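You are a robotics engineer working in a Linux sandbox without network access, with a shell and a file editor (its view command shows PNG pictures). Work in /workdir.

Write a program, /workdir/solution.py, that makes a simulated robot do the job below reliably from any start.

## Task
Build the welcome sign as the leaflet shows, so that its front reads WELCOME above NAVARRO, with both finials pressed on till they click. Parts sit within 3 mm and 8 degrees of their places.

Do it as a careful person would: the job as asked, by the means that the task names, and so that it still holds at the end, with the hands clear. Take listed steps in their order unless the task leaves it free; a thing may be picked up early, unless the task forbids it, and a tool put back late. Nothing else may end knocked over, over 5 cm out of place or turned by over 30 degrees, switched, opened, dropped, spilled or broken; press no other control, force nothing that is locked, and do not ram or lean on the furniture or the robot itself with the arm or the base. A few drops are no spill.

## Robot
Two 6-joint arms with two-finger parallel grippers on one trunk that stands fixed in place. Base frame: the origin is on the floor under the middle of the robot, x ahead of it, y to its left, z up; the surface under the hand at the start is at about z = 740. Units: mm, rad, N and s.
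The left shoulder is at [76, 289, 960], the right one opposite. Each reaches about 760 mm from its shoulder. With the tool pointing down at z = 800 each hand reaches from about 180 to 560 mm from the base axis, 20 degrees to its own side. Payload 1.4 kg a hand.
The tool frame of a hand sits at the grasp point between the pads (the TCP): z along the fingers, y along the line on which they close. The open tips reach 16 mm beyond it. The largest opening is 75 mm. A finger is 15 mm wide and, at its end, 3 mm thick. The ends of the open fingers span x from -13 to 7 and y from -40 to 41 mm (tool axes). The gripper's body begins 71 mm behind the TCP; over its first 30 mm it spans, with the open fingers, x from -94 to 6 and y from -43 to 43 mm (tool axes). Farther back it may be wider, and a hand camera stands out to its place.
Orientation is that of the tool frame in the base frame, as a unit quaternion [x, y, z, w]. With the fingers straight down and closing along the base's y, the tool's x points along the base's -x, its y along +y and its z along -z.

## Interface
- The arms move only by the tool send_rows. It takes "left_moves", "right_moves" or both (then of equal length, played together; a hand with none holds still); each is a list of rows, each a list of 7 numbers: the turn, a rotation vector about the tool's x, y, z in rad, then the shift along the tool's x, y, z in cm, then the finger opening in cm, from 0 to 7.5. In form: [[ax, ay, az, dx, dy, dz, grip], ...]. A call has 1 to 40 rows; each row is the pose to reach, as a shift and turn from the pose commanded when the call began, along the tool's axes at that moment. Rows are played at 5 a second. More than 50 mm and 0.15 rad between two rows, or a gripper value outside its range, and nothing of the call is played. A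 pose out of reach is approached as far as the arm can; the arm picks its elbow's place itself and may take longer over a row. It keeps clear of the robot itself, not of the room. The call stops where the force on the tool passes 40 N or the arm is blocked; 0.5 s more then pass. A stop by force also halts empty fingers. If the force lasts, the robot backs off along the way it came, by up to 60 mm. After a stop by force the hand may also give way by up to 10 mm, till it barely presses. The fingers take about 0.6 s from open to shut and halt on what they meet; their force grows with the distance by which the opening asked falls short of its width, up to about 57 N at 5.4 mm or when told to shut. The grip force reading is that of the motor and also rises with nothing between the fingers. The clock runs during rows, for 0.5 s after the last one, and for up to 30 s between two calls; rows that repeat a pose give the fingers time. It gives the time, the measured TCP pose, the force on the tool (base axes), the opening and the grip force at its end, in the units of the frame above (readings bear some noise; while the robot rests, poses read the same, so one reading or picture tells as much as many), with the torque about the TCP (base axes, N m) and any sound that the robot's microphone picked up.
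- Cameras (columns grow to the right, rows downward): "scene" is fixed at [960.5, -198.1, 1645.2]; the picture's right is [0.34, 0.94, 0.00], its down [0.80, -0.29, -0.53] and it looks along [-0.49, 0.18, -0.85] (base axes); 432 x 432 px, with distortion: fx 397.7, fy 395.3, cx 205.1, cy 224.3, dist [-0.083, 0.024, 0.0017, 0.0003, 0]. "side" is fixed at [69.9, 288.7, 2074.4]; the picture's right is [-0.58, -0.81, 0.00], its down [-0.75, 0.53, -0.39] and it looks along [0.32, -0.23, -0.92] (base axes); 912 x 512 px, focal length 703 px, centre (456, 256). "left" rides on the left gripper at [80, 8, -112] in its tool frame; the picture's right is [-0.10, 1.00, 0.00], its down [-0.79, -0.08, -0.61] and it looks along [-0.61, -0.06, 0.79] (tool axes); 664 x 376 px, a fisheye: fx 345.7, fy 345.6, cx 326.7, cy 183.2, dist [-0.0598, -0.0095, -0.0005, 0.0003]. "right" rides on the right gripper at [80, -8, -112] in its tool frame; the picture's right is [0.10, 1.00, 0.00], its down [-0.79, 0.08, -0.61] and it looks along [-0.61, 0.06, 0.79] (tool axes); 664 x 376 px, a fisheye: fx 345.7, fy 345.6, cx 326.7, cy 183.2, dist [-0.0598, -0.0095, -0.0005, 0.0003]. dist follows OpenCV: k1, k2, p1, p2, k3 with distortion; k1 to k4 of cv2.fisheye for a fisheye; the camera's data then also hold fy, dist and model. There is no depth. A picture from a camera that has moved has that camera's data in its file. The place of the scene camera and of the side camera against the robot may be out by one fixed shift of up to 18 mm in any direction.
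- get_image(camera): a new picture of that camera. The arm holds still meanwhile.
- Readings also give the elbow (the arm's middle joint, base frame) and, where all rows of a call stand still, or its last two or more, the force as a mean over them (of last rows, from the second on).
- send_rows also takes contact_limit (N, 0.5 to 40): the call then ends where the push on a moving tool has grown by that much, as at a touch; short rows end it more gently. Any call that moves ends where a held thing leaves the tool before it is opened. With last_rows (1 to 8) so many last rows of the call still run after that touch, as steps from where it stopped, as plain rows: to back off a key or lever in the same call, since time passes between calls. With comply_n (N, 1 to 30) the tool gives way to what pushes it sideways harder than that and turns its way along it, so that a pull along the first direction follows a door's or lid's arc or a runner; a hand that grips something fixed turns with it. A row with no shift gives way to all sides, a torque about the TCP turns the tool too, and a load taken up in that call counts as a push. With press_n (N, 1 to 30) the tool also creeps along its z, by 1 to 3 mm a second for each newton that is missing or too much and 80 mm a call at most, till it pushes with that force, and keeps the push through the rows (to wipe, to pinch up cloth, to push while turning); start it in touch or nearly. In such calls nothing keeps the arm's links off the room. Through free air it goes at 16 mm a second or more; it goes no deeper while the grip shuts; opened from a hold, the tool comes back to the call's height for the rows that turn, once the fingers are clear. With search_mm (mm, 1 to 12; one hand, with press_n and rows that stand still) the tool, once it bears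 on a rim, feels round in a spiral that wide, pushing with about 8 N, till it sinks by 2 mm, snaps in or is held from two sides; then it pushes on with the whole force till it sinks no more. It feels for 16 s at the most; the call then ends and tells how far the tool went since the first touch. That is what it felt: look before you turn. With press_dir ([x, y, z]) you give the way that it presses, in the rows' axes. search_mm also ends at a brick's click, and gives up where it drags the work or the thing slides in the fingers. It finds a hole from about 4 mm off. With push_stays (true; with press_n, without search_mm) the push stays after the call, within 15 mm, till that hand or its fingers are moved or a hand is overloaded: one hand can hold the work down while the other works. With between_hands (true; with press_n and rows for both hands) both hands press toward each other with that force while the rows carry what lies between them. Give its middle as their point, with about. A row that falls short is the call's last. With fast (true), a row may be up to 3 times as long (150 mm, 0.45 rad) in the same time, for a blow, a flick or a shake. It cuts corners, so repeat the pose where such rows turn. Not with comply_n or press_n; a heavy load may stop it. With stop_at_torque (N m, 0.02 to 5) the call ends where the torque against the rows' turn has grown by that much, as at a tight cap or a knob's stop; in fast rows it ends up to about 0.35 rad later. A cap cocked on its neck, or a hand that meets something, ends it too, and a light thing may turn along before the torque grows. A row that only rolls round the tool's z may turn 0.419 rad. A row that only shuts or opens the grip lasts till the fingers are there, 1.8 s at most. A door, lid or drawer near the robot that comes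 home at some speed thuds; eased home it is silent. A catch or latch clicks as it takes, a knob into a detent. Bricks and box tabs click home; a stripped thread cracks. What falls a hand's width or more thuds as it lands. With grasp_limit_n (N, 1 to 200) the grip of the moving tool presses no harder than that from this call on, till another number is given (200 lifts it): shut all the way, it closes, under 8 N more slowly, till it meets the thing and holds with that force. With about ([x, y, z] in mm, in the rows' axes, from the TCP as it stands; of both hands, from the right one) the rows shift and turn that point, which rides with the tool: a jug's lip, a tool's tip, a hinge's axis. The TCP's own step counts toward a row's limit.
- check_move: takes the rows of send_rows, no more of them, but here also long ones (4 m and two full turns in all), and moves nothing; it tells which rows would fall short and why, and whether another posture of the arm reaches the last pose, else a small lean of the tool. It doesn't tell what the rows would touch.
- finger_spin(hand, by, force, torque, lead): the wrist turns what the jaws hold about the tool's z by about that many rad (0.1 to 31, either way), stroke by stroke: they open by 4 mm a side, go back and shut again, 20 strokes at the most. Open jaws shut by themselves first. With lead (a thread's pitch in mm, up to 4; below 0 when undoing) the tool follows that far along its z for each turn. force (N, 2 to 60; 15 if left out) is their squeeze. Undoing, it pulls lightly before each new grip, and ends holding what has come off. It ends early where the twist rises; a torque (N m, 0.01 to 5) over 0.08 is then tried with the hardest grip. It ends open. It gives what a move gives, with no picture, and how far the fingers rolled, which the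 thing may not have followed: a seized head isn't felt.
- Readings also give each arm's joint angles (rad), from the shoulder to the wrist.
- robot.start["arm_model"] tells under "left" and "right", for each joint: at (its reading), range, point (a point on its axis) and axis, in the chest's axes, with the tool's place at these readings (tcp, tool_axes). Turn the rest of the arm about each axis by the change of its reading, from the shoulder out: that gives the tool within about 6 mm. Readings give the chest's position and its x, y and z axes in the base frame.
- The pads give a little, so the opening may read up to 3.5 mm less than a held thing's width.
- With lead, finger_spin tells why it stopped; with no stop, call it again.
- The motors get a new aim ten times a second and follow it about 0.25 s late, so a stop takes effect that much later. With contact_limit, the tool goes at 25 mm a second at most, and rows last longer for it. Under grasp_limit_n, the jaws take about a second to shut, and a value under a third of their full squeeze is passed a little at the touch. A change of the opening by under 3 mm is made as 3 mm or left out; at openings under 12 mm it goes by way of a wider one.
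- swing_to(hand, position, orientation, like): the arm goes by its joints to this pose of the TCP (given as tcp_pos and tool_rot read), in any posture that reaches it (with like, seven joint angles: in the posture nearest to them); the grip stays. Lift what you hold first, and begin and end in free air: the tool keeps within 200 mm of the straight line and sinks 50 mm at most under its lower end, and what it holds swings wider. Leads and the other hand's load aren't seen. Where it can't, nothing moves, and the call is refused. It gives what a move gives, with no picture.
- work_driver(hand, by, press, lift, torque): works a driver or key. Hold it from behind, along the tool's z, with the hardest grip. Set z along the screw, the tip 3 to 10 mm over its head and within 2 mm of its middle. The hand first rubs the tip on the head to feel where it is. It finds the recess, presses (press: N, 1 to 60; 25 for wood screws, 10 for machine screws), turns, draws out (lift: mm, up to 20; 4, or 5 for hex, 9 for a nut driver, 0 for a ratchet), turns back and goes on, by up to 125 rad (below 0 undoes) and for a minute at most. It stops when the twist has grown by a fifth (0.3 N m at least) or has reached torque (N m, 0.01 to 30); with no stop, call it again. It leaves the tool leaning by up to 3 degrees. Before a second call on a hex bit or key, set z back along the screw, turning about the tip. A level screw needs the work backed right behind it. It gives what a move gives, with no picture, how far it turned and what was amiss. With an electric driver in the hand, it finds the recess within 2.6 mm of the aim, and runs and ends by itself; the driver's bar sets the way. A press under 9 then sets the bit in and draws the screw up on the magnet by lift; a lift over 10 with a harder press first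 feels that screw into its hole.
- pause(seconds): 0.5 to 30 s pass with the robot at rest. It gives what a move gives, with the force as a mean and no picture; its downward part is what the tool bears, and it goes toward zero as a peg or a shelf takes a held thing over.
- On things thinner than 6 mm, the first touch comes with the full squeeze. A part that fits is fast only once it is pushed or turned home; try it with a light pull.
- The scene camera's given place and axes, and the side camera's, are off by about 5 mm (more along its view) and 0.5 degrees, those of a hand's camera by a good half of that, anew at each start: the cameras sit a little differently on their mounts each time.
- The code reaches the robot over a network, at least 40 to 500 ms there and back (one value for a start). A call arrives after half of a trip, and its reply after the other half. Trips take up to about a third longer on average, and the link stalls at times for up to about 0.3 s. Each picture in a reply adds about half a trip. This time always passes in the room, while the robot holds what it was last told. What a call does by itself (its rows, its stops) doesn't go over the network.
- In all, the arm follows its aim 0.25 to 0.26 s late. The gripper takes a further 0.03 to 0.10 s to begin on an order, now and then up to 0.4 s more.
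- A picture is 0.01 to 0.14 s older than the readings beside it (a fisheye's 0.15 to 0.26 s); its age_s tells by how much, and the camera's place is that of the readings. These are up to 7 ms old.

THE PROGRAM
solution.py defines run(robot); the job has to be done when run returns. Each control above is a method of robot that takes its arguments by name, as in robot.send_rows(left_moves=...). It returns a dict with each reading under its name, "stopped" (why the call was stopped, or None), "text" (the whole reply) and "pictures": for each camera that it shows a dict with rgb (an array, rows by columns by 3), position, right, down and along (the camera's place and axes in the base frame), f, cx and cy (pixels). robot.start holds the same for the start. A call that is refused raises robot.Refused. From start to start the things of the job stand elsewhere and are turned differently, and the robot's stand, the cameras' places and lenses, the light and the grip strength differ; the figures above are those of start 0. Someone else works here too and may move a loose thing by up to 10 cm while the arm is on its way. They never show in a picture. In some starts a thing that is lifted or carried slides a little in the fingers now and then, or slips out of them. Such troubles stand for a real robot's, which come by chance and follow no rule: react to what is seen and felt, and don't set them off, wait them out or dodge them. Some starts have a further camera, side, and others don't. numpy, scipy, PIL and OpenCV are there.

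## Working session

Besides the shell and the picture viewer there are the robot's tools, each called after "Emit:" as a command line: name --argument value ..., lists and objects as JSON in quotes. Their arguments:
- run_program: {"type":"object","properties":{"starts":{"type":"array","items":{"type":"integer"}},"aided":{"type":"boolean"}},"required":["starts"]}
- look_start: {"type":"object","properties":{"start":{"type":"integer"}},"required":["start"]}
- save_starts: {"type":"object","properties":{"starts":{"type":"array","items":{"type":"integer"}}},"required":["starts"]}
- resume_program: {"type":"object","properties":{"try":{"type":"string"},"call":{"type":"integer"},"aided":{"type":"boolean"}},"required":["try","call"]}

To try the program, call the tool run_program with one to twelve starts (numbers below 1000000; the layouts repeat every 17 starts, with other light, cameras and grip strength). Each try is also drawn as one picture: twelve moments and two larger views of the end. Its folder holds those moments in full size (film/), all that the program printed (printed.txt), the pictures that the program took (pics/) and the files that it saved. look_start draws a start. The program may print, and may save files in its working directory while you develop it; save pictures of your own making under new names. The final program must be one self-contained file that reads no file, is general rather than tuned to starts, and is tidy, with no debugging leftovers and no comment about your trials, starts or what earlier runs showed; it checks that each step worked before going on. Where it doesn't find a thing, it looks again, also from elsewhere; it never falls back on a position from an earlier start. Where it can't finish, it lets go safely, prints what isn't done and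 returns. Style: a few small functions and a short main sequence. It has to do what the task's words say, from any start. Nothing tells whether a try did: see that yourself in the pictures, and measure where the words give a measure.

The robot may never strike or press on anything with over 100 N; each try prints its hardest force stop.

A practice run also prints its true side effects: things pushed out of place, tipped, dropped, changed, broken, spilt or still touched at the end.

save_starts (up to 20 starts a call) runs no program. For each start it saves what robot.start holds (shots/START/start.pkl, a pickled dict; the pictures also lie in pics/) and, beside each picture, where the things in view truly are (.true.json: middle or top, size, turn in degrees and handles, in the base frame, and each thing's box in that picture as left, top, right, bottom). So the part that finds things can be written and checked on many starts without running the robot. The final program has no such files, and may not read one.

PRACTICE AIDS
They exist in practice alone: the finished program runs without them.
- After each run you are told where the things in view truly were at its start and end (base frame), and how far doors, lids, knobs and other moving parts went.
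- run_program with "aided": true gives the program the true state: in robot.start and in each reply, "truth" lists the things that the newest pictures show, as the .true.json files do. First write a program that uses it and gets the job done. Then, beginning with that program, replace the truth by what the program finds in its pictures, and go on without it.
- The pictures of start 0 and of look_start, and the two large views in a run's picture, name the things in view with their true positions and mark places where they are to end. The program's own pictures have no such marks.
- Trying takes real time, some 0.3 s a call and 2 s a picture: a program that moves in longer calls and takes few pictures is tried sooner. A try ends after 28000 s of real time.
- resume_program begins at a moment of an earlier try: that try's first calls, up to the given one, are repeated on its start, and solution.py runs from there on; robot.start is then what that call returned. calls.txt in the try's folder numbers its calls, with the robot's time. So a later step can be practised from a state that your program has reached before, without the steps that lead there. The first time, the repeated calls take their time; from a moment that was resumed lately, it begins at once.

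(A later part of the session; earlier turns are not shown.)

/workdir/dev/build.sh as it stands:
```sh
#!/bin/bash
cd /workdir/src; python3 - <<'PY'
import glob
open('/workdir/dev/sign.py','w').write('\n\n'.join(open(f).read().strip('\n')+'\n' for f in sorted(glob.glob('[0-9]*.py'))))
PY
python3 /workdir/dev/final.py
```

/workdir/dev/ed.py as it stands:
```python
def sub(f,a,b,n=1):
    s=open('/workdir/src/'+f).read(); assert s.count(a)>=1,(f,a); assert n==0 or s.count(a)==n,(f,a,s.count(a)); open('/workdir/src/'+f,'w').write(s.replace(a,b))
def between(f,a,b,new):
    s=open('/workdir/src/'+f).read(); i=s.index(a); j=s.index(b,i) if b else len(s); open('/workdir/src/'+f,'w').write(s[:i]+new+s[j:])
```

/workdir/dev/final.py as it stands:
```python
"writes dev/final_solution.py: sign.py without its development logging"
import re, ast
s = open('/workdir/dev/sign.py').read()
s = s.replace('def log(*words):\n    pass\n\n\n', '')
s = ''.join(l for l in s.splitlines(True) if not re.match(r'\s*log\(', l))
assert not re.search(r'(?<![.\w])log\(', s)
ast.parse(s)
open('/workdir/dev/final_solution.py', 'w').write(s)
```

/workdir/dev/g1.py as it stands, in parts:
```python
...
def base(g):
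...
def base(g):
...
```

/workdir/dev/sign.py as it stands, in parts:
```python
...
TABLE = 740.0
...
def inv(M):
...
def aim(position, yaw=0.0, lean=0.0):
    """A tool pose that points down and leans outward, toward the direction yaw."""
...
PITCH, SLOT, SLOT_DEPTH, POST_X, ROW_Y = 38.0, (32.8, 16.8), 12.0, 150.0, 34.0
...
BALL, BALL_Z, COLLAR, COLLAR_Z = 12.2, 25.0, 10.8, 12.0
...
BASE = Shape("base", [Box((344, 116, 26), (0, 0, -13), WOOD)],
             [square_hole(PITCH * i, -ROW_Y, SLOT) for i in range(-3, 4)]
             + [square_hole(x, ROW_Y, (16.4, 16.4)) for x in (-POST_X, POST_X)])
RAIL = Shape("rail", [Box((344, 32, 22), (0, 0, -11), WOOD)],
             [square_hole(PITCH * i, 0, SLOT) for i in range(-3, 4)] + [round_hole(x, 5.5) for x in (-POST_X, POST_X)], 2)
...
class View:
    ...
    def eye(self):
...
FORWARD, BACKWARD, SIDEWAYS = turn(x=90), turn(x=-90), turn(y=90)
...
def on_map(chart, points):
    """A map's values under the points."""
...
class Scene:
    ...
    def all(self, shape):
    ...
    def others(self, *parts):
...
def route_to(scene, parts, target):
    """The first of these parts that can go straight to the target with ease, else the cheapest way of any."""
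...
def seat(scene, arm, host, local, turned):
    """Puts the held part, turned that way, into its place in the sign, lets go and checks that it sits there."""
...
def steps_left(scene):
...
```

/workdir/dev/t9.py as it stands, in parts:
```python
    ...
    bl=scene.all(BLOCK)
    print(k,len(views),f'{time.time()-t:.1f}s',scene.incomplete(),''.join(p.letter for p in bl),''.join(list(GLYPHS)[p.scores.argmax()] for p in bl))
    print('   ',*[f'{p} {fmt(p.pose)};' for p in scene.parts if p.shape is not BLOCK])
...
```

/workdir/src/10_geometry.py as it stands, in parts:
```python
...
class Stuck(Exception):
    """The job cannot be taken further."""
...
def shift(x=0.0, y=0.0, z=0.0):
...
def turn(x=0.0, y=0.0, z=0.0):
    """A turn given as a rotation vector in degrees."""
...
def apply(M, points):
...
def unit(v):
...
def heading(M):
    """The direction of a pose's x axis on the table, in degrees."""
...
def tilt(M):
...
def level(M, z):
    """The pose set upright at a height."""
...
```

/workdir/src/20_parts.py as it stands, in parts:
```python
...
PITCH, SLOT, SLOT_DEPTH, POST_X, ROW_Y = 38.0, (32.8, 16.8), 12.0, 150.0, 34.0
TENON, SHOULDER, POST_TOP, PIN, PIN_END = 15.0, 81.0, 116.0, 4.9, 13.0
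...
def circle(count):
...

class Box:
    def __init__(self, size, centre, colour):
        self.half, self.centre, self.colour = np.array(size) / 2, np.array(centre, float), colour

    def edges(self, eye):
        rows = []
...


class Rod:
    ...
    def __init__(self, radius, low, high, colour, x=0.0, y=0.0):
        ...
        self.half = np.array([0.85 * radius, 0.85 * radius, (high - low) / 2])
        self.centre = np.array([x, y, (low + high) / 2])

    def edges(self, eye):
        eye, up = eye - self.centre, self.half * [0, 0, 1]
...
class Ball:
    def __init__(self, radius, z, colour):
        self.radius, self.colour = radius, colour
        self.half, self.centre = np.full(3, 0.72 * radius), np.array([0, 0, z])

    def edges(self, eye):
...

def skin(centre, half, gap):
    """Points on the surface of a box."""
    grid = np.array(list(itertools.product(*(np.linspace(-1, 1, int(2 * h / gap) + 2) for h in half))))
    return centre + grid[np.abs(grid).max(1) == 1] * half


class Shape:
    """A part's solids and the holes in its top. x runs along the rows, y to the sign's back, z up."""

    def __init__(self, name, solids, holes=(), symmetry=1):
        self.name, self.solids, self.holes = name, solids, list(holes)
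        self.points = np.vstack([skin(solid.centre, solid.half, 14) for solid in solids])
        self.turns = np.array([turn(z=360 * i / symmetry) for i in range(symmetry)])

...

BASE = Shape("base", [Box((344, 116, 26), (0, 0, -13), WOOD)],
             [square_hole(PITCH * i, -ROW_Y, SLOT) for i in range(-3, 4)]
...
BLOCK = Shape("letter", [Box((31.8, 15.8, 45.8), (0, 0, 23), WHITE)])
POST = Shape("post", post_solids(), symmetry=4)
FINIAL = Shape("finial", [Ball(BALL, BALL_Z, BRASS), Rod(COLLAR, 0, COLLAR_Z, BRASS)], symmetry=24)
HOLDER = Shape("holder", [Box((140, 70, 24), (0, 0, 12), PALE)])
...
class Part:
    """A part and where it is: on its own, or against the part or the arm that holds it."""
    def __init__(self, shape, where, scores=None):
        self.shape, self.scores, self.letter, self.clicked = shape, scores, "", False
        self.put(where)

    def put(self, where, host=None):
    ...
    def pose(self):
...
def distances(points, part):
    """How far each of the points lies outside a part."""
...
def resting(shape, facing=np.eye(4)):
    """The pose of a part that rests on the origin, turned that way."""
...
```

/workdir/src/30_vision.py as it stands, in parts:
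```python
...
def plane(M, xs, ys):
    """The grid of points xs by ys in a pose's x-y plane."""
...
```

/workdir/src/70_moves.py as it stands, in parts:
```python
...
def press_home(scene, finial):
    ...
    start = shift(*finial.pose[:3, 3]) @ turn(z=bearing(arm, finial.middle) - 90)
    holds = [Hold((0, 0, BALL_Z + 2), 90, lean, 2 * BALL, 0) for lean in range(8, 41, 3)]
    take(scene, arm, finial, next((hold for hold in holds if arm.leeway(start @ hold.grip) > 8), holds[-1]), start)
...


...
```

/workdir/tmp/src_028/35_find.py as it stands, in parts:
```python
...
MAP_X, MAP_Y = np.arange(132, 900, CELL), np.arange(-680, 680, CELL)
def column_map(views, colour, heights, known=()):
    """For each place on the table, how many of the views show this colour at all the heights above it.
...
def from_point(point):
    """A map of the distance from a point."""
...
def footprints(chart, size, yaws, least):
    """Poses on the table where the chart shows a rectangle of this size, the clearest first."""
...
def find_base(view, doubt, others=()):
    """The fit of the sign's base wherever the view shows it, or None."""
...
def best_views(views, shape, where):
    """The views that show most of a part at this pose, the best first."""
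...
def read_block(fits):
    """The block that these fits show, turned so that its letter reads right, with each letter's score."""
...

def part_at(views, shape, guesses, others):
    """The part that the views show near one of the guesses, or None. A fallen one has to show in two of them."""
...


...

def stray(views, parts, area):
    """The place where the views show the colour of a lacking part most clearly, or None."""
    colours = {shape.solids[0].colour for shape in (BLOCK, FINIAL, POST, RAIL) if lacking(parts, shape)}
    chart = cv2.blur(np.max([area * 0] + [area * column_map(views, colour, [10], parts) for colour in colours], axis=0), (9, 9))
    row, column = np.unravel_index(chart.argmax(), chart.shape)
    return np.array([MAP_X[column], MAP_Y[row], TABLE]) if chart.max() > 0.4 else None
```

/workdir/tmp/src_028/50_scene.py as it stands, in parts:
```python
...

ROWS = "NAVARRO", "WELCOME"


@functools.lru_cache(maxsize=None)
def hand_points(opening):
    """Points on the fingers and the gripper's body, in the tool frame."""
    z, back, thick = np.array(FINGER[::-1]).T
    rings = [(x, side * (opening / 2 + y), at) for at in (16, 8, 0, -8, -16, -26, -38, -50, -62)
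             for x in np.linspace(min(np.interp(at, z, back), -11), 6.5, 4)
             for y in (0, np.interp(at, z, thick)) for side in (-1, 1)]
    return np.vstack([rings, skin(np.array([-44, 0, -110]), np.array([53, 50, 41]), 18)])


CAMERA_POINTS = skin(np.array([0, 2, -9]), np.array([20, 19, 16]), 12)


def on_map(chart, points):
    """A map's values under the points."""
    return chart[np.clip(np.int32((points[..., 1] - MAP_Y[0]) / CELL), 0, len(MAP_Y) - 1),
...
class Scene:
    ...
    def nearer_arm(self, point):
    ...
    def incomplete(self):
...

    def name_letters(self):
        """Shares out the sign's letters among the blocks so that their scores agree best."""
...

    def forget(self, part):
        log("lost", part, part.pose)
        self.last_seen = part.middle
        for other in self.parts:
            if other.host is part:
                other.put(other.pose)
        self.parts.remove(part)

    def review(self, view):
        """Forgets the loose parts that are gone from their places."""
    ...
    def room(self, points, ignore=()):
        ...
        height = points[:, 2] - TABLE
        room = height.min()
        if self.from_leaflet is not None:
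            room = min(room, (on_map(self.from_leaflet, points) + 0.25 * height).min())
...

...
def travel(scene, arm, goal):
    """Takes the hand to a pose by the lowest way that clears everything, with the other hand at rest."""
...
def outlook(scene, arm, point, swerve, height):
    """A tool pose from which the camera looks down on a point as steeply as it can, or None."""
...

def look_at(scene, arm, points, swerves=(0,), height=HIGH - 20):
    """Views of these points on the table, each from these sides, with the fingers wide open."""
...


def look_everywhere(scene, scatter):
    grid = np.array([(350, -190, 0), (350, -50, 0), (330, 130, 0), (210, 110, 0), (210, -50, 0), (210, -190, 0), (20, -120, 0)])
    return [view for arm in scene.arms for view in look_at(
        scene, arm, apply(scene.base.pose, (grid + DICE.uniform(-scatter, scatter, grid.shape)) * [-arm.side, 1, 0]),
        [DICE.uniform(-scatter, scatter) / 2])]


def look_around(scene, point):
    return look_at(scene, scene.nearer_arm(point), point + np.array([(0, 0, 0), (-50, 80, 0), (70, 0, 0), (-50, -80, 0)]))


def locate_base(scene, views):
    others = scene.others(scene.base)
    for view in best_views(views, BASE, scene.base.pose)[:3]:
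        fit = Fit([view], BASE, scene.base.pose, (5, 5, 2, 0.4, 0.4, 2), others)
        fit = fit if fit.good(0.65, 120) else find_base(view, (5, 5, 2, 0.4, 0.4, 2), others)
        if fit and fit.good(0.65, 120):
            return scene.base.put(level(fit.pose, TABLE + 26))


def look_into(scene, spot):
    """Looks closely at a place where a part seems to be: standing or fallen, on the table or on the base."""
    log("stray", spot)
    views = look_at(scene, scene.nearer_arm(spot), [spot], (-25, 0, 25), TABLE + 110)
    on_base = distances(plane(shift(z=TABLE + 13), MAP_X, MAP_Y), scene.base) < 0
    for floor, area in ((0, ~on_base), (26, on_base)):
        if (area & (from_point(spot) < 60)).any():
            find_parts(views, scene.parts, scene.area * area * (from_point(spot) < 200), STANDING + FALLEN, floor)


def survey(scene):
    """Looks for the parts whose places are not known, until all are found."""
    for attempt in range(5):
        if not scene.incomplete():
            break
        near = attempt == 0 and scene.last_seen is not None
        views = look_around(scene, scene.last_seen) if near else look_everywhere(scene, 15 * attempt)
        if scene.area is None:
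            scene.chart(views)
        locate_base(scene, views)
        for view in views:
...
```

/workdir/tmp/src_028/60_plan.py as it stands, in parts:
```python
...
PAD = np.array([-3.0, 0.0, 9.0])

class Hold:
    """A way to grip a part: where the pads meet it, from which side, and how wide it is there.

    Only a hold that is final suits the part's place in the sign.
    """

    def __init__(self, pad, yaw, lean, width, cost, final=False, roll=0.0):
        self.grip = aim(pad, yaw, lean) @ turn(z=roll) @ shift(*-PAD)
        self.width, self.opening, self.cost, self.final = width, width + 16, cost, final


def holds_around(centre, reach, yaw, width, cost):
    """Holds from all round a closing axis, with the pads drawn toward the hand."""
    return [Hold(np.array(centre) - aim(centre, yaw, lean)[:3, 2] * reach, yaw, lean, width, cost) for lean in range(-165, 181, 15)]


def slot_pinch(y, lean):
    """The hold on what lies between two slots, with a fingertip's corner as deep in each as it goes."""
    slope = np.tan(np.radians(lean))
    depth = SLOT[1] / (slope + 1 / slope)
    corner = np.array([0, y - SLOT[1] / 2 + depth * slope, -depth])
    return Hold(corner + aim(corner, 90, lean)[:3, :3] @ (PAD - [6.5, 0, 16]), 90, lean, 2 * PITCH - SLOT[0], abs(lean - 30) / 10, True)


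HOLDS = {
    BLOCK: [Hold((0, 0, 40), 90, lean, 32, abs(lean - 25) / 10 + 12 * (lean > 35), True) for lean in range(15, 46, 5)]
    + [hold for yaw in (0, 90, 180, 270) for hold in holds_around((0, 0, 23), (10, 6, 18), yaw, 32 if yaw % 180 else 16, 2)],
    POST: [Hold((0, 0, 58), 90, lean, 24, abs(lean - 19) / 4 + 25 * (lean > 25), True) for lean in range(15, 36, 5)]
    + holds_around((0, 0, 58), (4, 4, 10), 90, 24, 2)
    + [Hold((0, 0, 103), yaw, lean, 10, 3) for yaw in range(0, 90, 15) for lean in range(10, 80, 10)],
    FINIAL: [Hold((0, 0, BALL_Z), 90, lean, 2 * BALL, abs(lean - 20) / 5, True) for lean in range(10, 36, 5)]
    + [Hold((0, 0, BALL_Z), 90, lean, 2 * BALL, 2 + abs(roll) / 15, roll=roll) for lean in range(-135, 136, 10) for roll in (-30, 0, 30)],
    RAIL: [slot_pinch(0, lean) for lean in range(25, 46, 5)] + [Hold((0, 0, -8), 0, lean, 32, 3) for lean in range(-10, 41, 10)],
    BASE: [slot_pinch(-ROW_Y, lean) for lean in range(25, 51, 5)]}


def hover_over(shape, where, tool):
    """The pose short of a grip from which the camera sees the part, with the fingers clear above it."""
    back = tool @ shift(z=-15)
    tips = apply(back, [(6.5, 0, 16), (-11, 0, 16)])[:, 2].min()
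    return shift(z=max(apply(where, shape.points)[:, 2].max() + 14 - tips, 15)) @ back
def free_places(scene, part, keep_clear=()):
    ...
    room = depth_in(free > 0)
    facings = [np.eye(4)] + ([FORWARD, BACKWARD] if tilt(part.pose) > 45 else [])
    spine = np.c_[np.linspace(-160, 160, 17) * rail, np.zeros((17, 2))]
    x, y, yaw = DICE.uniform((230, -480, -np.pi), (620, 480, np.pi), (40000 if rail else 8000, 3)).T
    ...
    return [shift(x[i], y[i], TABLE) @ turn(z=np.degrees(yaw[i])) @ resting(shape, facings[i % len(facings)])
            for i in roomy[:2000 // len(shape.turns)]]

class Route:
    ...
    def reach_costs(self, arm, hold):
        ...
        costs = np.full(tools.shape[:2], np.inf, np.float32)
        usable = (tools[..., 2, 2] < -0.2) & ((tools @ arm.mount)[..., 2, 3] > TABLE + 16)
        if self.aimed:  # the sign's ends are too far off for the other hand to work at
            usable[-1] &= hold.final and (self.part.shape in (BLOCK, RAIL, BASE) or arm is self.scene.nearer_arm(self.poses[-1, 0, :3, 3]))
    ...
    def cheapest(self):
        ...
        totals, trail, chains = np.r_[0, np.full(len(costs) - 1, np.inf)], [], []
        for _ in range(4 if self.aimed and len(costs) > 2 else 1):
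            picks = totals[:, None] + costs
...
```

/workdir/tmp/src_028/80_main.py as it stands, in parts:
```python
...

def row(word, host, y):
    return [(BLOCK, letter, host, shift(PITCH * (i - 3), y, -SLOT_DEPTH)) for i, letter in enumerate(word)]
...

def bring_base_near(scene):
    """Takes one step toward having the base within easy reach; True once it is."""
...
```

```bash
cd /workdir; python3 - <<'EOF'
import sys; sys.path.insert(0,'/workdir/dev')
from ed import *
sub('20_parts.py','Box((344, 116, 26), (0, 0, -13), WOOD)','Box((344, 116, 24), (0, 0, -12), WOOD)')
EOF
bash dev/build.sh; cd dev; cat > t34.py <<'EOF'
"planner coverage for fallen parts: t34.py kind count"
from harness import *
kind,N=sys.argv[1],int(sys.argv[2])
shape={'f':FINIAL,'b':BLOCK,'p':POST}[kind[0]]
ck={'f':'028_start7/s0400','b':'028_start14/s0413','p':'028_start7/s0240'}[kind[0]]
if kind[0]=='b': ck=sorted(glob.glob('/workdir/runs/028_start14/s0*.pkl'))[6][14:-4]
rng=np.random.default_rng(1)
faces={'b':[FORWARD,BACKWARD,SIDEWAYS,turn(y=-90),turn(x=180)],'f':[FORWARD],'p':[FORWARD]}[kind[0]]
ok=0
for i in range(N):
    n0,scene=pickle.load(open(f'/workdir/runs/{ck}.pkl','rb'))
    sh,letter,host,local=steps_left(scene)[0]; assert sh is shape,sh.name
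    host=scene.all(host)[0]
    part=[p for p in scene.all(shape) if p.letter==letter and not p.host][0]
    k=rng.integers(len(faces)); floor=26 if 'B' in kind else 0
    while True:
        x,y=rng.uniform((260,-480),(690,480))
        part.put(shift(x,y,TABLE+floor)@turn(z=rng.uniform(-180,180))@resting(shape,faces[k]))
        P=apply(part.pose,shape.points)
        if floor and distances(P*[1,1,0]+[0,0,755],scene.base).max()>0: continue
        if on_map(scene.area,P).min()>0 and min(distances(P,o).min() for o in scene.others(part,*[scene.base]*(floor>0)))>(1 if floor else 3) and np.hypot(x-60,abs(y)-300)<660: break
    t=time.time(); start=part.pose; moves=[]
    for j in range(6):
        r=route_to(scene,[part],host.pose@local)
        if not r: break
        moves.append(f'{r.arm.name[0]}{180-tilt(r.start@r.hold.grip):.0f}>{180-tilt(r.end@r.hold.grip):.0f}')
        if r.arrives: break
        part.put(r.end)
    good=bool(r) and r.arrives; ok+=good
    gap=min(distances(P,o).min() for o in scene.others(part,*[scene.base]*(floor>0)))
    print('ok  ' if good else 'FAIL',k,start[:2,3].round(),f'r={np.hypot(x-60,abs(y)-300):.0f} yaw={(heading(start@inv(faces[k]))-np.degrees(np.arctan2(y-300*np.sign(y),x-60))+180)%360-180:.0f} gap={gap:.0f}',moves,f'{time.time()-t:.1f}s')
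print(ok,'of',N)
EOF
(python3 t34.py f 24 > ../tmp/f.txt 2>&1 &) ; python3 t34.py b 30; cat ../tmp/f.txt
```

```text
FAIL 2 [ 691. -349.] r=610 yaw=165 gap=105 [] 0.4s
FAIL 2 [573.  57.] r=586 yaw=-35 gap=65 [] 0.3s
ok   2 [ 432. -262.] r=374 yaw=-88 gap=27 ['r45>45', 'r25>25'] 0.4s
FAIL 3 [ 606. -213.] r=530 yaw=-15 gap=25 [] 0.5s
FAIL 0 [668. 238.] r=619 yaw=23 gap=27 [] 0.3s
FAIL 4 [ 379. -326.] r=320 yaw=174 gap=77 [] 2.3s
FAIL 2 [517. 326.] r=477 yaw=29 gap=25 [] 0.3s
FAIL 2 [349. 325.] r=313 yaw=-1 gap=44 [] 0.3s
FAIL 3 [ 574. -317.] r=525 yaw=119 gap=24 [] 0.3s
ok   2 [562. 297.] r=494 yaw=-108 gap=37 ['l45>45', 'l25>25'] 0.8s
ok   2 [ 356. -420.] r=300 yaw=148 gap=150 ['r45>45', 'r25>25'] 0.5s
FAIL 4 [ 378. -473.] r=362 yaw=81 gap=153 [] 1.3s
FAIL 1 [ 597. -204.] r=567 yaw=-112 gap=10 [] 0.3s
FAIL 3 [513. 298.] r=475 yaw=168 gap=38 [] 0.3s
FAIL 4 [467. 379.] r=415 yaw=-39 gap=26 [] 0.5s
FAIL 0 [ 493. -446.] r=480 yaw=81 gap=56 [] 2.9s
ok   2 [371. 280.] r=308 yaw=-96 gap=21 ['r45>45', 'r25>25'] 0.8s
FAIL 4 [ 617. -420.] r=570 yaw=129 gap=74 [] 0.8s
FAIL 2 [ 413. -197.] r=382 yaw=50 gap=14 [] 0.3s
FAIL 0 [524. -81.] r=535 yaw=106 gap=8 [] 0.3s
FAIL 1 [321. 477.] r=335 yaw=-124 gap=133 [] 4.6s
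ok   3 [ 372. -433.] r=329 yaw=-68 gap=130 ['r45>45', 'r25>25'] 0.5s
FAIL 4 [ 560. -356.] r=503 yaw=-38 gap=18 [] 0.5s
ok   3 [516. 349.] r=453 yaw=78 gap=38 ['l45>45', 'l25>25'] 0.6s
ok   2 [ 338. -186.] r=302 yaw=-85 gap=5 ['r45>45', 'r25>25'] 0.4s
FAIL 1 [ 473. -429.] r=428 yaw=10 gap=26 [] 6.0s
ok   2 [403. 349.] r=329 yaw=-141 gap=29 ['l45>45', 'l25>25'] 0.4s
FAIL 1 [ 561. -318.] r=515 yaw=-39 gap=6 [] 0.3s
FAIL 4 [ 622. -106.] r=594 yaw=152 gap=36 [] 1.3s
FAIL 1 [532. 163.] r=483 yaw=21 gap=14 [] 3.4s
8 of 30
```

```bash
cd /workdir; cat tmp/f.txt | tail -25; python3 - <<'EOF'
import sys; sys.path.insert(0,'/workdir/dev')
from ed import *
between('60_plan.py','class Hold:','def hover_over','''class Hold:
    """A way to grip a part: the pose of the pads on it, and how wide it is there.

    Only a hold that is final suits the part's place in the sign.
    """

    def __init__(self, pads, width, cost, final=False):
        self.grip = pads @ shift(*-PAD)
        self.width, self.opening, self.cost, self.final = width, width + 16, cost, final


def holds_around(z, reach, axes, width, cost=2):
    """Holds from all round the y axes of these turns, with the pads drawn toward the hand."""
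    facings = [axis @ turn(y=lean) for axis in axes for lean in np.arange(0, 360, 7.5)]
    return [Hold(shift(*[0, 0, z] - np.clip(1.6 * facing[:3, 2], -1, 1) * reach) @ facing, width, cost) for facing in facings]


def slot_pinch(y, lean):
    """The hold on what lies between two slots, with a fingertip's corner as deep in each as it goes."""
    slope = np.tan(np.radians(lean))
    depth = SLOT[1] / (slope + 1 / slope)
    corner = aim((0, y - SLOT[1] / 2 + depth * slope, -depth), 90, lean)
    return Hold(corner @ shift(*PAD - [6.5, 0, 16]), 2 * PITCH - SLOT[0], abs(lean - 30) / 10, True)


HOLDS = {
    BLOCK: [Hold(aim((0, 0, 40), 90, lean), 32, abs(lean - 25) / 10 + 12 * (lean > 35), True) for lean in range(15, 46, 5)]
    + [hold for axes, width in (([turn(z=90), turn(z=-90)], 32), ([turn(), turn(z=180)], 16), ([FORWARD, BACKWARD], 46))
       for hold in holds_around(23, (10, 5, 17), axes, width)],
    POST: [Hold(aim((0, 0, 58), 90, lean), 24, abs(lean - 19) / 4 + 25 * (lean > 25), True) for lean in range(15, 36, 5)]
    + holds_around(58, (3, 3, 8), [turn()], 24)
    + [Hold(aim((0, 0, 103), yaw, lean), 10, 3) for yaw in range(0, 90, 15) for lean in range(10, 140, 10)],
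    FINIAL: [Hold(aim((0, 0, BALL_Z), 90, lean), 24, abs(lean - 20) / 5, True) for lean in range(10, 36, 5)]
    + holds_around(BALL_Z, 0, [turn()], 24) + holds_around(BALL_Z, 0, [turn(x=-25), turn(x=25)], 24, 4)
    + holds_around(18.5, 0, [FORWARD, BACKWARD], 37, 6)[::48],
    RAIL: [slot_pinch(0, lean) for lean in range(25, 46, 5)] + [Hold(aim((0, 0, -8), 0, lean), 32, 3) for lean in range(-10, 41, 10)],
    BASE: [slot_pinch(-ROW_Y, lean) for lean in range(25, 51, 5)]}


''')
sub('70_moves.py','Hold((0, 0, BALL_Z + 2), 90, lean, 2 * BALL, 0)','Hold(aim((0, 0, BALL_Z + 1), 90, lean), 24, 0)')
sub('60_plan.py','''    facings = [np.eye(4)] + ([FORWARD, BACKWARD] if tilt(part.pose) > 45 else [])
''','''    facings = [np.eye(4)] + [FORWARD, BACKWARD, *[SIDEWAYS, inv(SIDEWAYS)] * (shape is BLOCK)] * bool(tilt(part.pose) > 45)
''')
sub('60_plan.py','roomy[:2000 // len(shape.turns)]]','roomy[:1600 * min(len(facings), 3) // len(shape.turns)]]')
sub('60_plan.py','''        usable = (tools[..., 2, 2] < -0.2) & ((tools @ arm.mount)[..., 2, 3] > TABLE + 16)
''','''        corners = np.vstack([hand_corners(hold.opening), apply(arm.mount, CAMERA_CORNERS)])
        usable = (tools[..., 2, 2] < -0.2) & ((tools[..., 2, :3] @ corners.T).min(-1) + tools[..., 2, 3] > TABLE)
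''')
sub('60_plan.py','range(4 if self.aimed','range(6 if self.aimed')
sub('50_scene.py','''CAMERA_POINTS = skin(np.array([0, 2, -9]), np.array([20, 19, 16]), 12)
''','''def hand_corners(opening):
    """The fingertips, and the gripper's body with some room to spare."""
    return np.vstack([skin([-2, 0, 16], np.array([9, opening / 2 + 2, 0]), 99), skin([-44, 0, -110], np.array([56, 53, 44]), 199)])


CAMERA_POINTS, CAMERA_CORNERS = (skin([0, 2, -9], np.array([20, 19, 16]), gap) for gap in (12, 99))
''')
sub('50_scene.py','room = height.min()\n','room = height.min() + 4\n')
EOF
bash dev/build.sh; cd dev; (python3 t34.py f 24 > ../tmp/f.txt 2>&1 &) ; python3 t34.py b 30; cat ../tmp/f.txt
```

```text
FAIL 0 [493. 422.] r=440 yaw=-146 gap=10 [] 2.3s
FAIL 0 [ 676. -166.] r=620 yaw=-39 gap=141 [] 1.4s
FAIL 0 [611. -71.] r=595 yaw=-3 gap=89 [] 2.3s
FAIL 0 [418. 282.] r=343 yaw=-67 gap=21 [] 3.5s
FAIL 0 [ 465. -337.] r=398 yaw=-27 gap=4 [] 2.7s
FAIL 0 [ 331. -228.] r=296 yaw=76 gap=35 [] 3.5s
FAIL 0 [669. 232.] r=619 yaw=23 gap=75 [] 1.9s
FAIL 0 [ 376. -342.] r=320 yaw=174 gap=55 [] 3.6s
FAIL 0 [ 470. -357.] r=427 yaw=54 gap=5 [] 2.1s
FAIL 0 [586.  94.] r=567 yaw=170 gap=71 [] 2.8s
FAIL 0 [ 501. -239.] r=460 yaw=114 gap=49 [] 2.4s
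FAIL 0 [308. 314.] r=264 yaw=64 gap=38 [] 3.8s
FAIL 0 [ 582. -302.] r=538 yaw=108 gap=80 [] 1.5s
FAIL 0 [ 329. -412.] r=300 yaw=148 gap=91 [] 2.8s
FAIL 0 [ 364. -463.] r=362 yaw=81 gap=89 [] 2.1s
FAIL 0 [337. 128.] r=336 yaw=139 gap=17 [] 4.3s
FAIL 0 [ 676. -319.] r=615 yaw=-3 gap=50 [] 1.6s
FAIL 0 [636. -60.] r=627 yaw=11 gap=116 [] 1.7s
FAIL 0 [382. 254.] r=308 yaw=-96 gap=40 [] 3.7s
FAIL 0 [ 346. -113.] r=325 yaw=-100 gap=48 [] 3.9s
FAIL 0 [ 568. -295.] r=497 yaw=-36 gap=40 [] 2.1s
FAIL 0 [317. 140.] r=300 yaw=-8 gap=65 [] 3.9s
FAIL 0 [579. 163.] r=534 yaw=-8 gap=52 [] 3.7s
FAIL 0 [617. 121.] r=599 yaw=129 gap=109 [] 1.8s
0 of 24
ok   2 [ 691. -349.] r=610 yaw=165 gap=105 ['r38>52', 'r25>25'] 1.2s
ok   2 [573.  57.] r=586 yaw=-35 gap=65 ['l30>30', 'l38>52', 'l25>25'] 1.8s
ok   2 [ 432. -262.] r=374 yaw=-88 gap=27 ['r38>52', 'r25>25'] 1.0s
ok   3 [ 606. -213.] r=530 yaw=-15 gap=25 ['r38>52', 'r25>25'] 1.0s
ok   0 [668. 238.] r=619 yaw=23 gap=27 ['l38>38', 'l45>45', 'l25>25'] 2.7s
ok   4 [ 379. -326.] r=320 yaw=174 gap=77 ['r45>45', 'r38>53', 'r25>25'] 2.6s
ok   2 [517. 326.] r=477 yaw=29 gap=25 ['l15>15', 'l38>52', 'l25>25'] 1.9s
ok   2 [349. 325.] r=313 yaw=-1 gap=44 ['l30>60', 'l25>25'] 1.2s
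ok   3 [ 574. -317.] r=525 yaw=119 gap=24 ['r22>22', 'r38>52', 'r25>25'] 2.0s
ok   2 [562. 297.] r=494 yaw=-108 gap=37 ['l38>52', 'l25>25'] 1.3s
ok   2 [ 356. -420.] r=300 yaw=148 gap=150 ['r52>38', 'r25>25'] 1.3s
ok   4 [ 378. -473.] r=362 yaw=81 gap=153 ['r52>38', 'r38>52', 'r25>25'] 1.8s
ok   1 [ 597. -204.] r=567 yaw=-112 gap=10 ['r52>38', 'r45>45', 'r25>25'] 2.2s
ok   3 [513. 298.] r=475 yaw=168 gap=38 ['l30>30', 'l38>52', 'l25>25'] 1.8s
ok   4 [467. 379.] r=415 yaw=-39 gap=26 ['l52>38', 'l30>60', 'l25>25'] 2.2s
ok   0 [ 493. -446.] r=480 yaw=81 gap=56 ['r38>52', 'r45>45', 'r25>25'] 2.2s
ok   2 [371. 280.] r=308 yaw=-96 gap=21 ['r38>52', 'r25>25'] 1.2s
ok   4 [ 617. -420.] r=570 yaw=129 gap=74 ['r60>30', 'r38>52', 'r25>25'] 2.6s
ok   2 [ 413. -197.] r=382 yaw=50 gap=14 ['l45>45', 'l25>25'] 1.0s
FAIL 0 [524. -81.] r=535 yaw=106 gap=8 [] 1.2s
ok   1 [321. 477.] r=335 yaw=-124 gap=133 ['l30>60', 'l25>25'] 1.5s
ok   3 [ 372. -433.] r=329 yaw=-68 gap=130 ['r38>53', 'r25>25'] 1.0s
ok   4 [ 560. -356.] r=503 yaw=-38 gap=18 ['r45>45', 'r38>52', 'r25>25'] 2.3s
ok   3 [516. 349.] r=453 yaw=78 gap=38 ['l45>45', 'l25>25'] 1.4s
ok   2 [ 338. -186.] r=302 yaw=-85 gap=5 ['r45>45', 'r25>25'] 1.0s
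ok   1 [ 473. -429.] r=428 yaw=10 gap=26 ['r0>0', 'r38>52', 'r25>25'] 3.6s
ok   2 [403. 349.] r=329 yaw=-141 gap=29 ['l38>52', 'l25>25'] 1.0s
FAIL 1 [ 561. -318.] r=515 yaw=-39 gap=6 [] 1.1s
ok   4 [ 622. -106.] r=594 yaw=152 gap=36 ['r45>45', 'r38>52', 'r25>25'] 2.2s
ok   1 [532. 163.] r=483 yaw=21 gap=14 ['l0>0', 'l38>52', 'l25>25'] 2.8s
28 of 30
FAIL 0 [493. 422.] r=440 yaw=-146 gap=10 [] 0.8s
FAIL 0 [ 676. -166.] r=620 yaw=-39 gap=141 [] 0.7s
FAIL 0 [611. -71.] r=595 yaw=-3 gap=89 [] 0.7s
FAIL 0 [418. 282.] r=343 yaw=-67 gap=21 [] 0.7s
FAIL 0 [ 465. -337.] r=398 yaw=-27 gap=4 [] 0.7s
FAIL 0 [ 331. -228.] r=296 yaw=76 gap=35 [] 0.7s
FAIL 0 [669. 232.] r=619 yaw=23 gap=75 [] 0.7s
FAIL 0 [ 376. -342.] r=320 yaw=174 gap=55 [] 0.7s
FAIL 0 [ 470. -357.] r=427 yaw=54 gap=5 [] 0.7s
FAIL 0 [586.  94.] r=567 yaw=170 gap=71 [] 0.7s
FAIL 0 [ 501. -239.] r=460 yaw=114 gap=49 [] 0.7s
FAIL 0 [308. 314.] r=264 yaw=64 gap=38 [] 0.7s
FAIL 0 [ 582. -302.] r=538 yaw=108 gap=80 [] 0.6s
FAIL 0 [ 329. -412.] r=300 yaw=148 gap=91 [] 0.7s
FAIL 0 [ 364. -463.] r=362 yaw=81 gap=89 [] 0.7s
FAIL 0 [337. 128.] r=336 yaw=139 gap=17 [] 0.7s
FAIL 0 [ 676. -319.] r=615 yaw=-3 gap=50 [] 0.7s
FAIL 0 [636. -60.] r=627 yaw=11 gap=116 [] 0.7s
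FAIL 0 [382. 254.] r=308 yaw=-96 gap=40 [] 0.8s
FAIL 0 [ 346. -113.] r=325 yaw=-100 gap=48 [] 0.7s
FAIL 0 [ 568. -295.] r=497 yaw=-36 gap=40 [] 0.9s
FAIL 0 [317. 140.] r=300 yaw=-8 gap=65 [] 0.7s
FAIL 0 [579. 163.] r=534 yaw=-8 gap=52 [] 0.7s
FAIL 0 [617. 121.] r=599 yaw=129 gap=109 [] 0.7s
0 of 24
```

```bash
cd /workdir; python3 - <<'EOF'
import sys; sys.path.insert(0,'/workdir/dev')
from ed import *
sub('20_parts.py','''def skin(centre, half, gap):
    """Points on the surface of a box."""
    grid = np.array(list(itertools.product(*(np.linspace(-1, 1, int(2 * h / gap) + 2) for h in half))))
    return centre + grid[np.abs(grid).max(1) == 1] * half


''','')
sub('20_parts.py','''class Box:
''','''def skin(centre, half, gap):
    """Points on the surface of a box."""
    grid = np.array(list(itertools.product(*(np.linspace(-1, 1, int(2 * h / gap) + 2) for h in half))))
    return centre + grid[np.abs(grid).max(1) == 1] * half


class Box:
''')
sub('20_parts.py','''np.array(centre, float), colour
''','''np.array(centre, float), colour
        self.points = skin(self.centre, self.half, 14)
''')
sub('20_parts.py','''        self.centre = np.array([x, y, (low + high) / 2])
''','''        self.centre = np.array([x, y, (low + high) / 2])
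        self.points = np.vstack([circle(8)[0] * radius + [x, y, z] for z in np.linspace(low, high, 3)])
''')
sub('20_parts.py','''np.full(3, 0.72 * radius), np.array([0, 0, z])
''','''np.full(3, 0.8 * radius), np.array([0, 0, z])
        self.points = self.centre + unit(skin(0, np.ones(3), 2)) * radius
''')
sub('20_parts.py','np.vstack([skin(solid.centre, solid.half, 14) for solid in solids])','np.vstack([solid.points for solid in solids])')
sub('20_parts.py','np.full(3, 0.8 * radius)','np.full(3, 0.72 * radius)')
EOF
bash dev/build.sh; cd dev; (python3 t34.py f 24 > ../tmp/f.txt 2>&1 &) ; python3 t34.py p 24; sleep 20; cat ../tmp/f.txt
```

```text
ok   0 [ 695. -129.] r=620 yaw=-39 gap=40 ['r52>38', 'r20>20'] 0.7s
ok   0 [598. -32.] r=595 yaw=-3 gap=81 ['r15>15', 'r30>60', 'r20>20'] 2.4s
ok   0 [457. 296.] r=343 yaw=-67 gap=19 ['l52>38', 'l52>52', 'r20>20'] 1.6s
FAIL 0 [659. 272.] r=619 yaw=23 gap=35 [] 0.6s
ok   0 [ 368. -383.] r=320 yaw=174 gap=14 ['r22>68', 'r20>20'] 0.9s
FAIL 0 [565.  58.] r=567 yaw=170 gap=53 [] 0.7s
ok   0 [ 466. -261.] r=460 yaw=114 gap=27 ['r0>0', 'r30>60', 'r20>20'] 1.9s
ok   0 [ 296. -437.] r=300 yaw=148 gap=62 ['r22>68', 'r20>20'] 0.8s
ok   0 [ 332. -438.] r=362 yaw=81 gap=86 ['r22>68', 'r20>20'] 0.9s
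FAIL 0 [614. -25.] r=627 yaw=11 gap=97 [] 0.6s
ok   0 [422. 244.] r=308 yaw=-96 gap=37 ['l0>0', 'l22>68', 'r20>20'] 1.7s
ok   0 [ 592. -262.] r=497 yaw=-36 gap=7 ['r30>60', 'r20>20'] 0.8s
ok   0 [596. 200.] r=534 yaw=-8 gap=39 ['l15>15', 'l38>52', 'r20>20'] 2.0s
ok   0 [579. 105.] r=599 yaw=129 gap=72 ['l38>38', 'l22>68', 'r20>20'] 1.8s
FAIL 0 [ 746. -244.] r=631 yaw=-92 gap=19 [] 0.6s
ok   0 [ 601. -315.] r=503 yaw=-38 gap=48 ['r30>60', 'r20>20'] 0.8s
ok   0 [558.  43.] r=566 yaw=172 gap=44 ['l15>15', 'l23>68', 'r20>20'] 1.9s
ok   0 [584. -51.] r=580 yaw=-121 gap=19 ['l38>52', 'l60>60', 'r20>20'] 1.6s
ok   0 [637. -10.] r=598 yaw=-99 gap=35 ['l38>52', 'l52>52', 'r20>20'] 1.8s
ok   0 [ 567. -355.] r=567 yaw=90 gap=11 ['r30>30', 'r30>60', 'r20>20'] 2.2s
ok   0 [ 613. -163.] r=594 yaw=152 gap=71 ['r30>30', 'r30>60', 'r20>20'] 2.0s
ok   0 [521. 243.] r=483 yaw=21 gap=16 ['l0>0', 'l22>68', 'r20>20'] 1.8s
ok   0 [289. 466.] r=332 yaw=63 gap=105 ['l23>68', 'r20>20'] 0.8s
ok   0 [529. 466.] r=440 yaw=-98 gap=39 ['l45>45', 'l52>52', 'r20>20'] 1.8s
20 of 24
ok   0 [495. 421.] r=440 yaw=-146 gap=8 ['l38>52', 'r20>20'] 0.9s
ok   0 [ 677. -164.] r=620 yaw=-39 gap=140 ['r45>45', 'r20>20'] 0.9s
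ok   0 [610. -69.] r=595 yaw=-3 gap=87 ['r38>57', 'r20>20'] 1.1s
ok   0 [419. 283.] r=343 yaw=-67 gap=18 ['l38>57', 'r20>20'] 1.1s
ok   0 [ 466. -336.] r=398 yaw=-27 gap=6 ['r0>0', 'r38>52', 'r20>20'] 2.3s
ok   0 [ 329. -228.] r=296 yaw=76 gap=34 ['r0>0', 'r38>52', 'r20>20'] 2.0s
ok   0 [669. 234.] r=619 yaw=23 gap=73 ['l45>0', 'l52>44', 'r25>25'] 2.5s
ok   0 [ 376. -344.] r=320 yaw=174 gap=54 ['r0>0', 'r38>52', 'r20>20'] 2.0s
ok   0 [ 469. -355.] r=427 yaw=54 gap=4 ['r15>0', 'r38>52', 'r20>20'] 2.2s
ok   0 [585.  92.] r=567 yaw=170 gap=69 ['l14>8', 'l38>52', 'r25>25'] 2.7s
ok   0 [ 499. -240.] r=460 yaw=114 gap=47 ['r0>0', 'r38>52', 'r20>20'] 2.0s
ok   0 [307. 314.] r=264 yaw=64 gap=39 ['l38>57', 'r20>20'] 1.1s
ok   0 [ 581. -302.] r=538 yaw=108 gap=78 ['r22>22', 'r38>53', 'r20>20'] 2.0s
ok   0 [ 328. -413.] r=300 yaw=148 gap=92 ['r38>57', 'r20>20'] 1.1s
ok   0 [ 363. -462.] r=362 yaw=81 gap=86 ['r0>0', 'r38>52', 'r20>20'] 1.8s
ok   0 [335. 127.] r=336 yaw=139 gap=18 ['r15>15', 'r38>52', 'r20>20'] 2.1s
ok   0 [ 676. -317.] r=615 yaw=-3 gap=52 ['r30>15', 'r38>53', 'r20>20'] 2.2s
FAIL 0 [635. -58.] r=627 yaw=11 gap=113 [] 0.8s
ok   0 [384. 253.] r=308 yaw=-96 gap=38 ['l52>44', 'r35>35'] 1.1s
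ok   0 [ 348. -112.] r=325 yaw=-100 gap=46 ['l38>52', 'r20>20'] 1.0s
ok   0 [ 569. -294.] r=497 yaw=-36 gap=41 ['r38>57', 'r20>20'] 1.0s
ok   0 [318. 141.] r=300 yaw=-8 gap=63 ['r45>45', 'r20>20'] 1.1s
ok   0 [580. 165.] r=534 yaw=-8 gap=53 ['l7>7', 'l38>52', 'r20>20'] 2.1s
ok   0 [616. 120.] r=599 yaw=129 gap=107 ['l45>0', 'l38>57', 'r20>20'] 2.2s
23 of 24
```

```bash
cd /workdir; python3 - <<'EOF'
import sys; sys.path.insert(0,'/workdir/dev')
from ed import *
between('35_find.py','def part_at(','def stray(','''def fits_near(views, shape, guess, doubt, others):
    """The views' good fits near a guess that agree with the best of them, which comes first."""
    least = 0.75 if doubt[2] > 3 else {POST: 0.62, FINIAL: 0.5}.get(shape, 0.58)
    fits = [Fit([view], shape, guess, doubt, others) for view in best_views(views, shape, guess)[:3]]
    fits = sorted((fit for fit in fits if fit.good(least)), key=lambda fit: -fit.share)
    return [fit for fit in fits if distances(apply(fit.pose, shape.points), Part(shape, fits[0].pose)).max() < 9]


def part_at(views, shape, guesses, doubt, others):
    """The part that the views show best near one of the guesses, or None.

    One view will do for a part that stands upright and, if it is a block, shows its letter.
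    """
    fits = max((fits_near(views, shape, guess, doubt, others) for guess in guesses), key=support)
    if fits:
        part = read_block(fits) if shape is BLOCK else Part(shape, fits[0].pose)
        part.support, read = support(fits), part.scores.max() if shape is BLOCK else 1
        plain = tilt(part.pose) < 3 and doubt[2] < 3 and read > 0.15
        return part if plain or (part.support > 1.4 and read > -0.05) else None


def support(fits):
    return sum(fit.share for fit in fits)


FORWARD, BACKWARD, SIDEWAYS = turn(x=90), turn(x=-90), turn(y=90)
LARGE = (  # how parts stand or lie: the heights to look for their colour at, their outline and their turns
    (RAIL, [21], (344, 32), [np.eye(4)]), (HOLDER, [23], (140, 70), [np.eye(4)]))
STANDING = (*LARGE, (BLOCK, [10, 25, 40], (34, 20), [np.eye(4)]), (FINIAL, [8, 29], (22, 22), [np.eye(4)]),
            (POST, [28, 54, 80], (26, 26), [turn(z=yaw) for yaw in (0, 30, 60)]))
FALLEN = ((BLOCK, [4, 14], (32, 46), [FORWARD]), (BLOCK, [6, 28], (46, 18), [SIDEWAYS]),
          (FINIAL, [8, 16], (22, 36), [FORWARD, BACKWARD]), (RAIL, [31], (344, 22), [FORWARD, BACKWARD]),
          (POST, [6, 20], (24, 76), [shift(y=-12) @ FORWARD, shift(y=12) @ BACKWARD]))
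FLAT, PROPPED = (5, 5, 0.5, 0.5, 0.5, 10), (6, 6, 6, 14, 14, 14)
STOCK = {RAIL: 1, HOLDER: 1, BLOCK: 14, POST: 2, FINIAL: 2}


def lacking(parts, shape):
    return sum(part.shape is shape for part in parts) < STOCK[shape]


def wanted(parts, part):
    """Whether such a part is lacking, and no other one is where it is."""
    foot = apply(part.pose, [0, 0, 22]) if part.shape is POST else part.middle
    return lacking(parts, part.shape) and all(distances(np.array([part.middle, foot]), other).min() > 3 for other in parts)


def guesses_for(views, parts, area, looks, floor=0):
    """Lacking shapes, each with a group of poses at which the views may show it, on a floor that high above the table."""
    for shape, heights, size, facings in (look for look in looks if lacking(parts, look[0])):
        for holder in (part for part in parts if part.shape is HOLDER and shape is POST and tilt(facings[0]) < 45):
            yield from ((shape, [holder.pose @ shift(x, 0, 24 - TENON)]) for x in (-35, 35))
        chart = column_map(views, shape.solids[0].colour, np.add(heights, floor), parts) * area
        count = 2 * (STOCK[shape] - sum(part.shape is shape for part in parts)) + 2
        for spot in footprints(chart, size, np.arange(-180, 0, 3 if shape is RAIL else 10), 0.25)[:count]:
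            yield shape, [shift(z=floor) @ spot @ shift(*facing[:3, 3]) @ resting(shape, facing) for facing in facings]


def sightings(views, parts, groups, doubt=FLAT):
    """The lacking parts that the views show near these groups of guesses."""
    for shape, guesses in groups:
        if wanted(parts, Part(shape, guesses[0])):
            slim = [1, 1, 1, 0.3, 0.3, 0.3] if shape in (RAIL, HOLDER) else 1
            part = part_at(views, shape, guesses, np.multiply(doubt, slim), list(parts))
            if part:
                log("   seen", part, part.pose, part.support)
                yield part


def admit(parts, seen):
    for part in seen:
        if wanted(parts, part):
            log("found", part, part.pose, part.support)
            parts.append(part)


''')
between('35_find.py','def stray(',None,'''def stray(views, parts, area):
    """The place, over the table or the base, where the views show the colour of a lacking part most clearly, or None."""
    colours = {shape.solids[0].colour for shape in (BLOCK, FINIAL, POST, RAIL) if lacking(parts, shape)}
    charts = [np.max([area * 0] + [area * column_map(views, colour, [height], parts) for colour in colours], axis=0) for height in (10, 38)]
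    chart = cv2.blur(np.where(over(parts[0]), *charts[::-1]), (9, 9))
    row, column = np.unravel_index(chart.argmax(), chart.shape)
    return np.array([MAP_X[column], MAP_Y[row], TABLE + 10]) if chart.max() > 0.35 else None


def over(base, margin=0):
    """A map of the places that the base covers."""
    return distances(plane(shift(z=TABLE + 13), MAP_X, MAP_Y), base) < margin
''')
sub('20_parts.py','self.shape, self.scores, self.letter, self.clicked = shape, scores, "", False','self.shape, self.scores, self.letter, self.clicked, self.support = shape, scores, "", False, 0')
between('50_scene.py','def look_at(','def look_everywhere','''def look_at(scene, arm, points, swerves=(0,), above=165):
    """Views of these points, each from these sides, with the fingers wide open unless they hold something."""
    views, arm.grip = [], 0 if arm.held else OPEN
    for point, swerve in itertools.product(points, swerves):
        goal = outlook(scene, arm, point, swerve, point[2] + above)
        if goal is not None:
            travel(scene, arm, goal)
            views.append(arm.look())
    return views


''')
between('50_scene.py','def look_everywhere',None,'''def look_everywhere(scene, scatter):
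    grid = np.array([(350, -190), (350, -50), (330, 130), (210, 110), (210, -50), (210, -190), (20, -120)])
    views = []
    for arm in scene.arms:
        points = np.c_[(grid + DICE.uniform(-scatter, scatter, grid.shape)) * [-arm.side, 1], np.full(len(grid), -16)]
        views += look_at(scene, arm, apply(scene.base.pose, points), [DICE.uniform(-scatter, scatter) / 2])
    return views


def look_around(scene, point):
    points = np.array([(0, 0, 0), (-50, 80, 0), (70, 0, 0), (-50, -80, 0)]) + [*point[:2], TABLE + 10]
    return look_at(scene, scene.nearer_arm(point), points)


def locate_base(scene, views):
    others = scene.others(scene.base)
    for view in best_views(views, BASE, scene.base.pose)[:3]:
        fit = Fit([view], BASE, scene.base.pose, (5, 5, 2, 0.4, 0.4, 2), others)
        fit = fit if fit.good(0.65, 120) else find_base(view, (5, 5, 2, 0.4, 0.4, 2), others)
        if fit and fit.good(0.65, 120):
            return scene.base.put(level(fit.pose, TABLE + 26))


def look_into(scene, spot, swerve):
    """Looks closely at a place where a part may be: standing, fallen or propped up, on the table, on the base or in its seat."""
    log("stray", spot)
    views = look_at(scene, scene.nearer_arm(spot), [spot], np.array([-25, 0, 25]) + swerve, 100)
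    groups = [(shape, [where]) for shape, where in scene.empty_seats() if np.linalg.norm(where[:3, 3] - spot) < 150]
    for floor, area in ((0, ~over(scene.base, -12)), (26, over(scene.base, 12))):
        if (area & (from_point(spot) < 60)).any():
            groups += guesses_for(views, scene.parts, scene.area * area * (from_point(spot) < 170), STANDING + FALLEN, floor)
    seen = list(sightings(views, scene.parts, groups))
    if all(part.support < 2.2 for part in seen):
        seen += sightings(views, scene.parts, groups, PROPPED)
    admit(scene.parts, sorted(seen, key=lambda part: -part.support))


def survey(scene):
    """Looks for the parts whose places are not known, until all are found. One that got lost is looked at closely."""
    for attempt in range(5):
        if not scene.incomplete():
            break
        lost, swerve = scene.last_seen is not None, DICE.uniform(-10, 10) * attempt
        views = look_around(scene, scene.last_seen) if lost and attempt == 0 else look_everywhere(scene, 15 * attempt)
        if scene.area is None:
            scene.chart(views)
        locate_base(scene, views)
        for view in views:
            scene.review(view)
        area = scene.area.copy()
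        admit(scene.parts, sightings(views, scene.parts, guesses_for(views, scene.parts, area, LARGE if lost else STANDING)))
        for _ in range(6):
            spot = stray(views, scene.parts, area)
            if spot is not None:
                look_into(scene, spot, swerve)
                area[from_point(spot) < 45] = 0
        if lost and scene.incomplete():
            look_into(scene, scene.last_seen, swerve)
    if scene.incomplete():
        raise Stuck("could not find every " + " and ".join(scene.incomplete()))
    scene.name_letters()
''')
# the steps move up to the scene
between('80_main.py','def row(','def bring_base_near','')
sub('50_scene.py','''ROWS = "NAVARRO", "WELCOME"
''','''ROWS = "NAVARRO", "WELCOME"


def row(word, host, y):
    return [(BLOCK, letter, host, shift(PITCH * (i - 3), y, -SLOT_DEPTH)) for i, letter in enumerate(word)]


STEPS = (  # in the leaflet's order: the part, its letter, what it goes into, and where
    row(ROWS[0], BASE, -ROW_Y) + [(POST, "", BASE, shift(x, ROW_Y, -TENON)) for x in (POST_X, -POST_X)]
    + [(RAIL, "", BASE, shift(0, ROW_Y, SHOULDER - TENON + 22))] + [(FINIAL, "", RAIL, shift(x)) for x in (-POST_X, POST_X)]
    + row(ROWS[1], RAIL, 0))


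def steps_left(scene):
    return [(shape, letter, host, local) for shape, letter, host, local in STEPS if not any(
        part.host and part.host.shape is host and np.linalg.norm(part.local[:3, 3] - local[:3, 3]) < 10
        for part in scene.all(shape) if part.host not in scene.arms)]
''')
sub('50_scene.py','''    def name_letters(self):''','''    def empty_seats(self):
        return [(shape, host.pose @ local) for shape, _, kind, local in steps_left(self) for host in self.all(kind)]

    def name_letters(self):''')
sub('50_scene.py','''        self.last_seen = part.middle
''','''        self.last_seen = part.middle
        if part.host in self.arms:
            part.host.held = None
''')
EOF
grep -n "look_at(\|find_parts\|sight_held" src/*.py
```

```text
src/50_scene.py:175:def look_at(scene, arm, points, swerves=(0,), above=165):
src/50_scene.py:191:        views += look_at(scene, arm, apply(scene.base.pose, points), [DICE.uniform(-scatter, scatter) / 2])
src/50_scene.py:197:    return look_at(scene, scene.nearer_arm(point), points)
src/50_scene.py:212:    views = look_at(scene, scene.nearer_arm(spot), [spot], np.array([-25, 0, 25]) + swerve, 100)
src/70_moves.py:30:def sight_held(scene, arm, view):
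src/70_moves.py:95:    sight_held(scene, route.arm, route.arm.look())
src/70_moves.py:112:    sight_held(scene, arm, arm.look())
src/70_moves.py:140:    locate_base(scene, look_at(scene, arm, [scene.base.middle]))
src/70_moves.py:151:        sight_held(scene, arm, view)
src/80_main.py:90:                locate_base(scene, look_at(scene, scene.nearer_arm(scene.base.middle), [scene.base.middle]))
```

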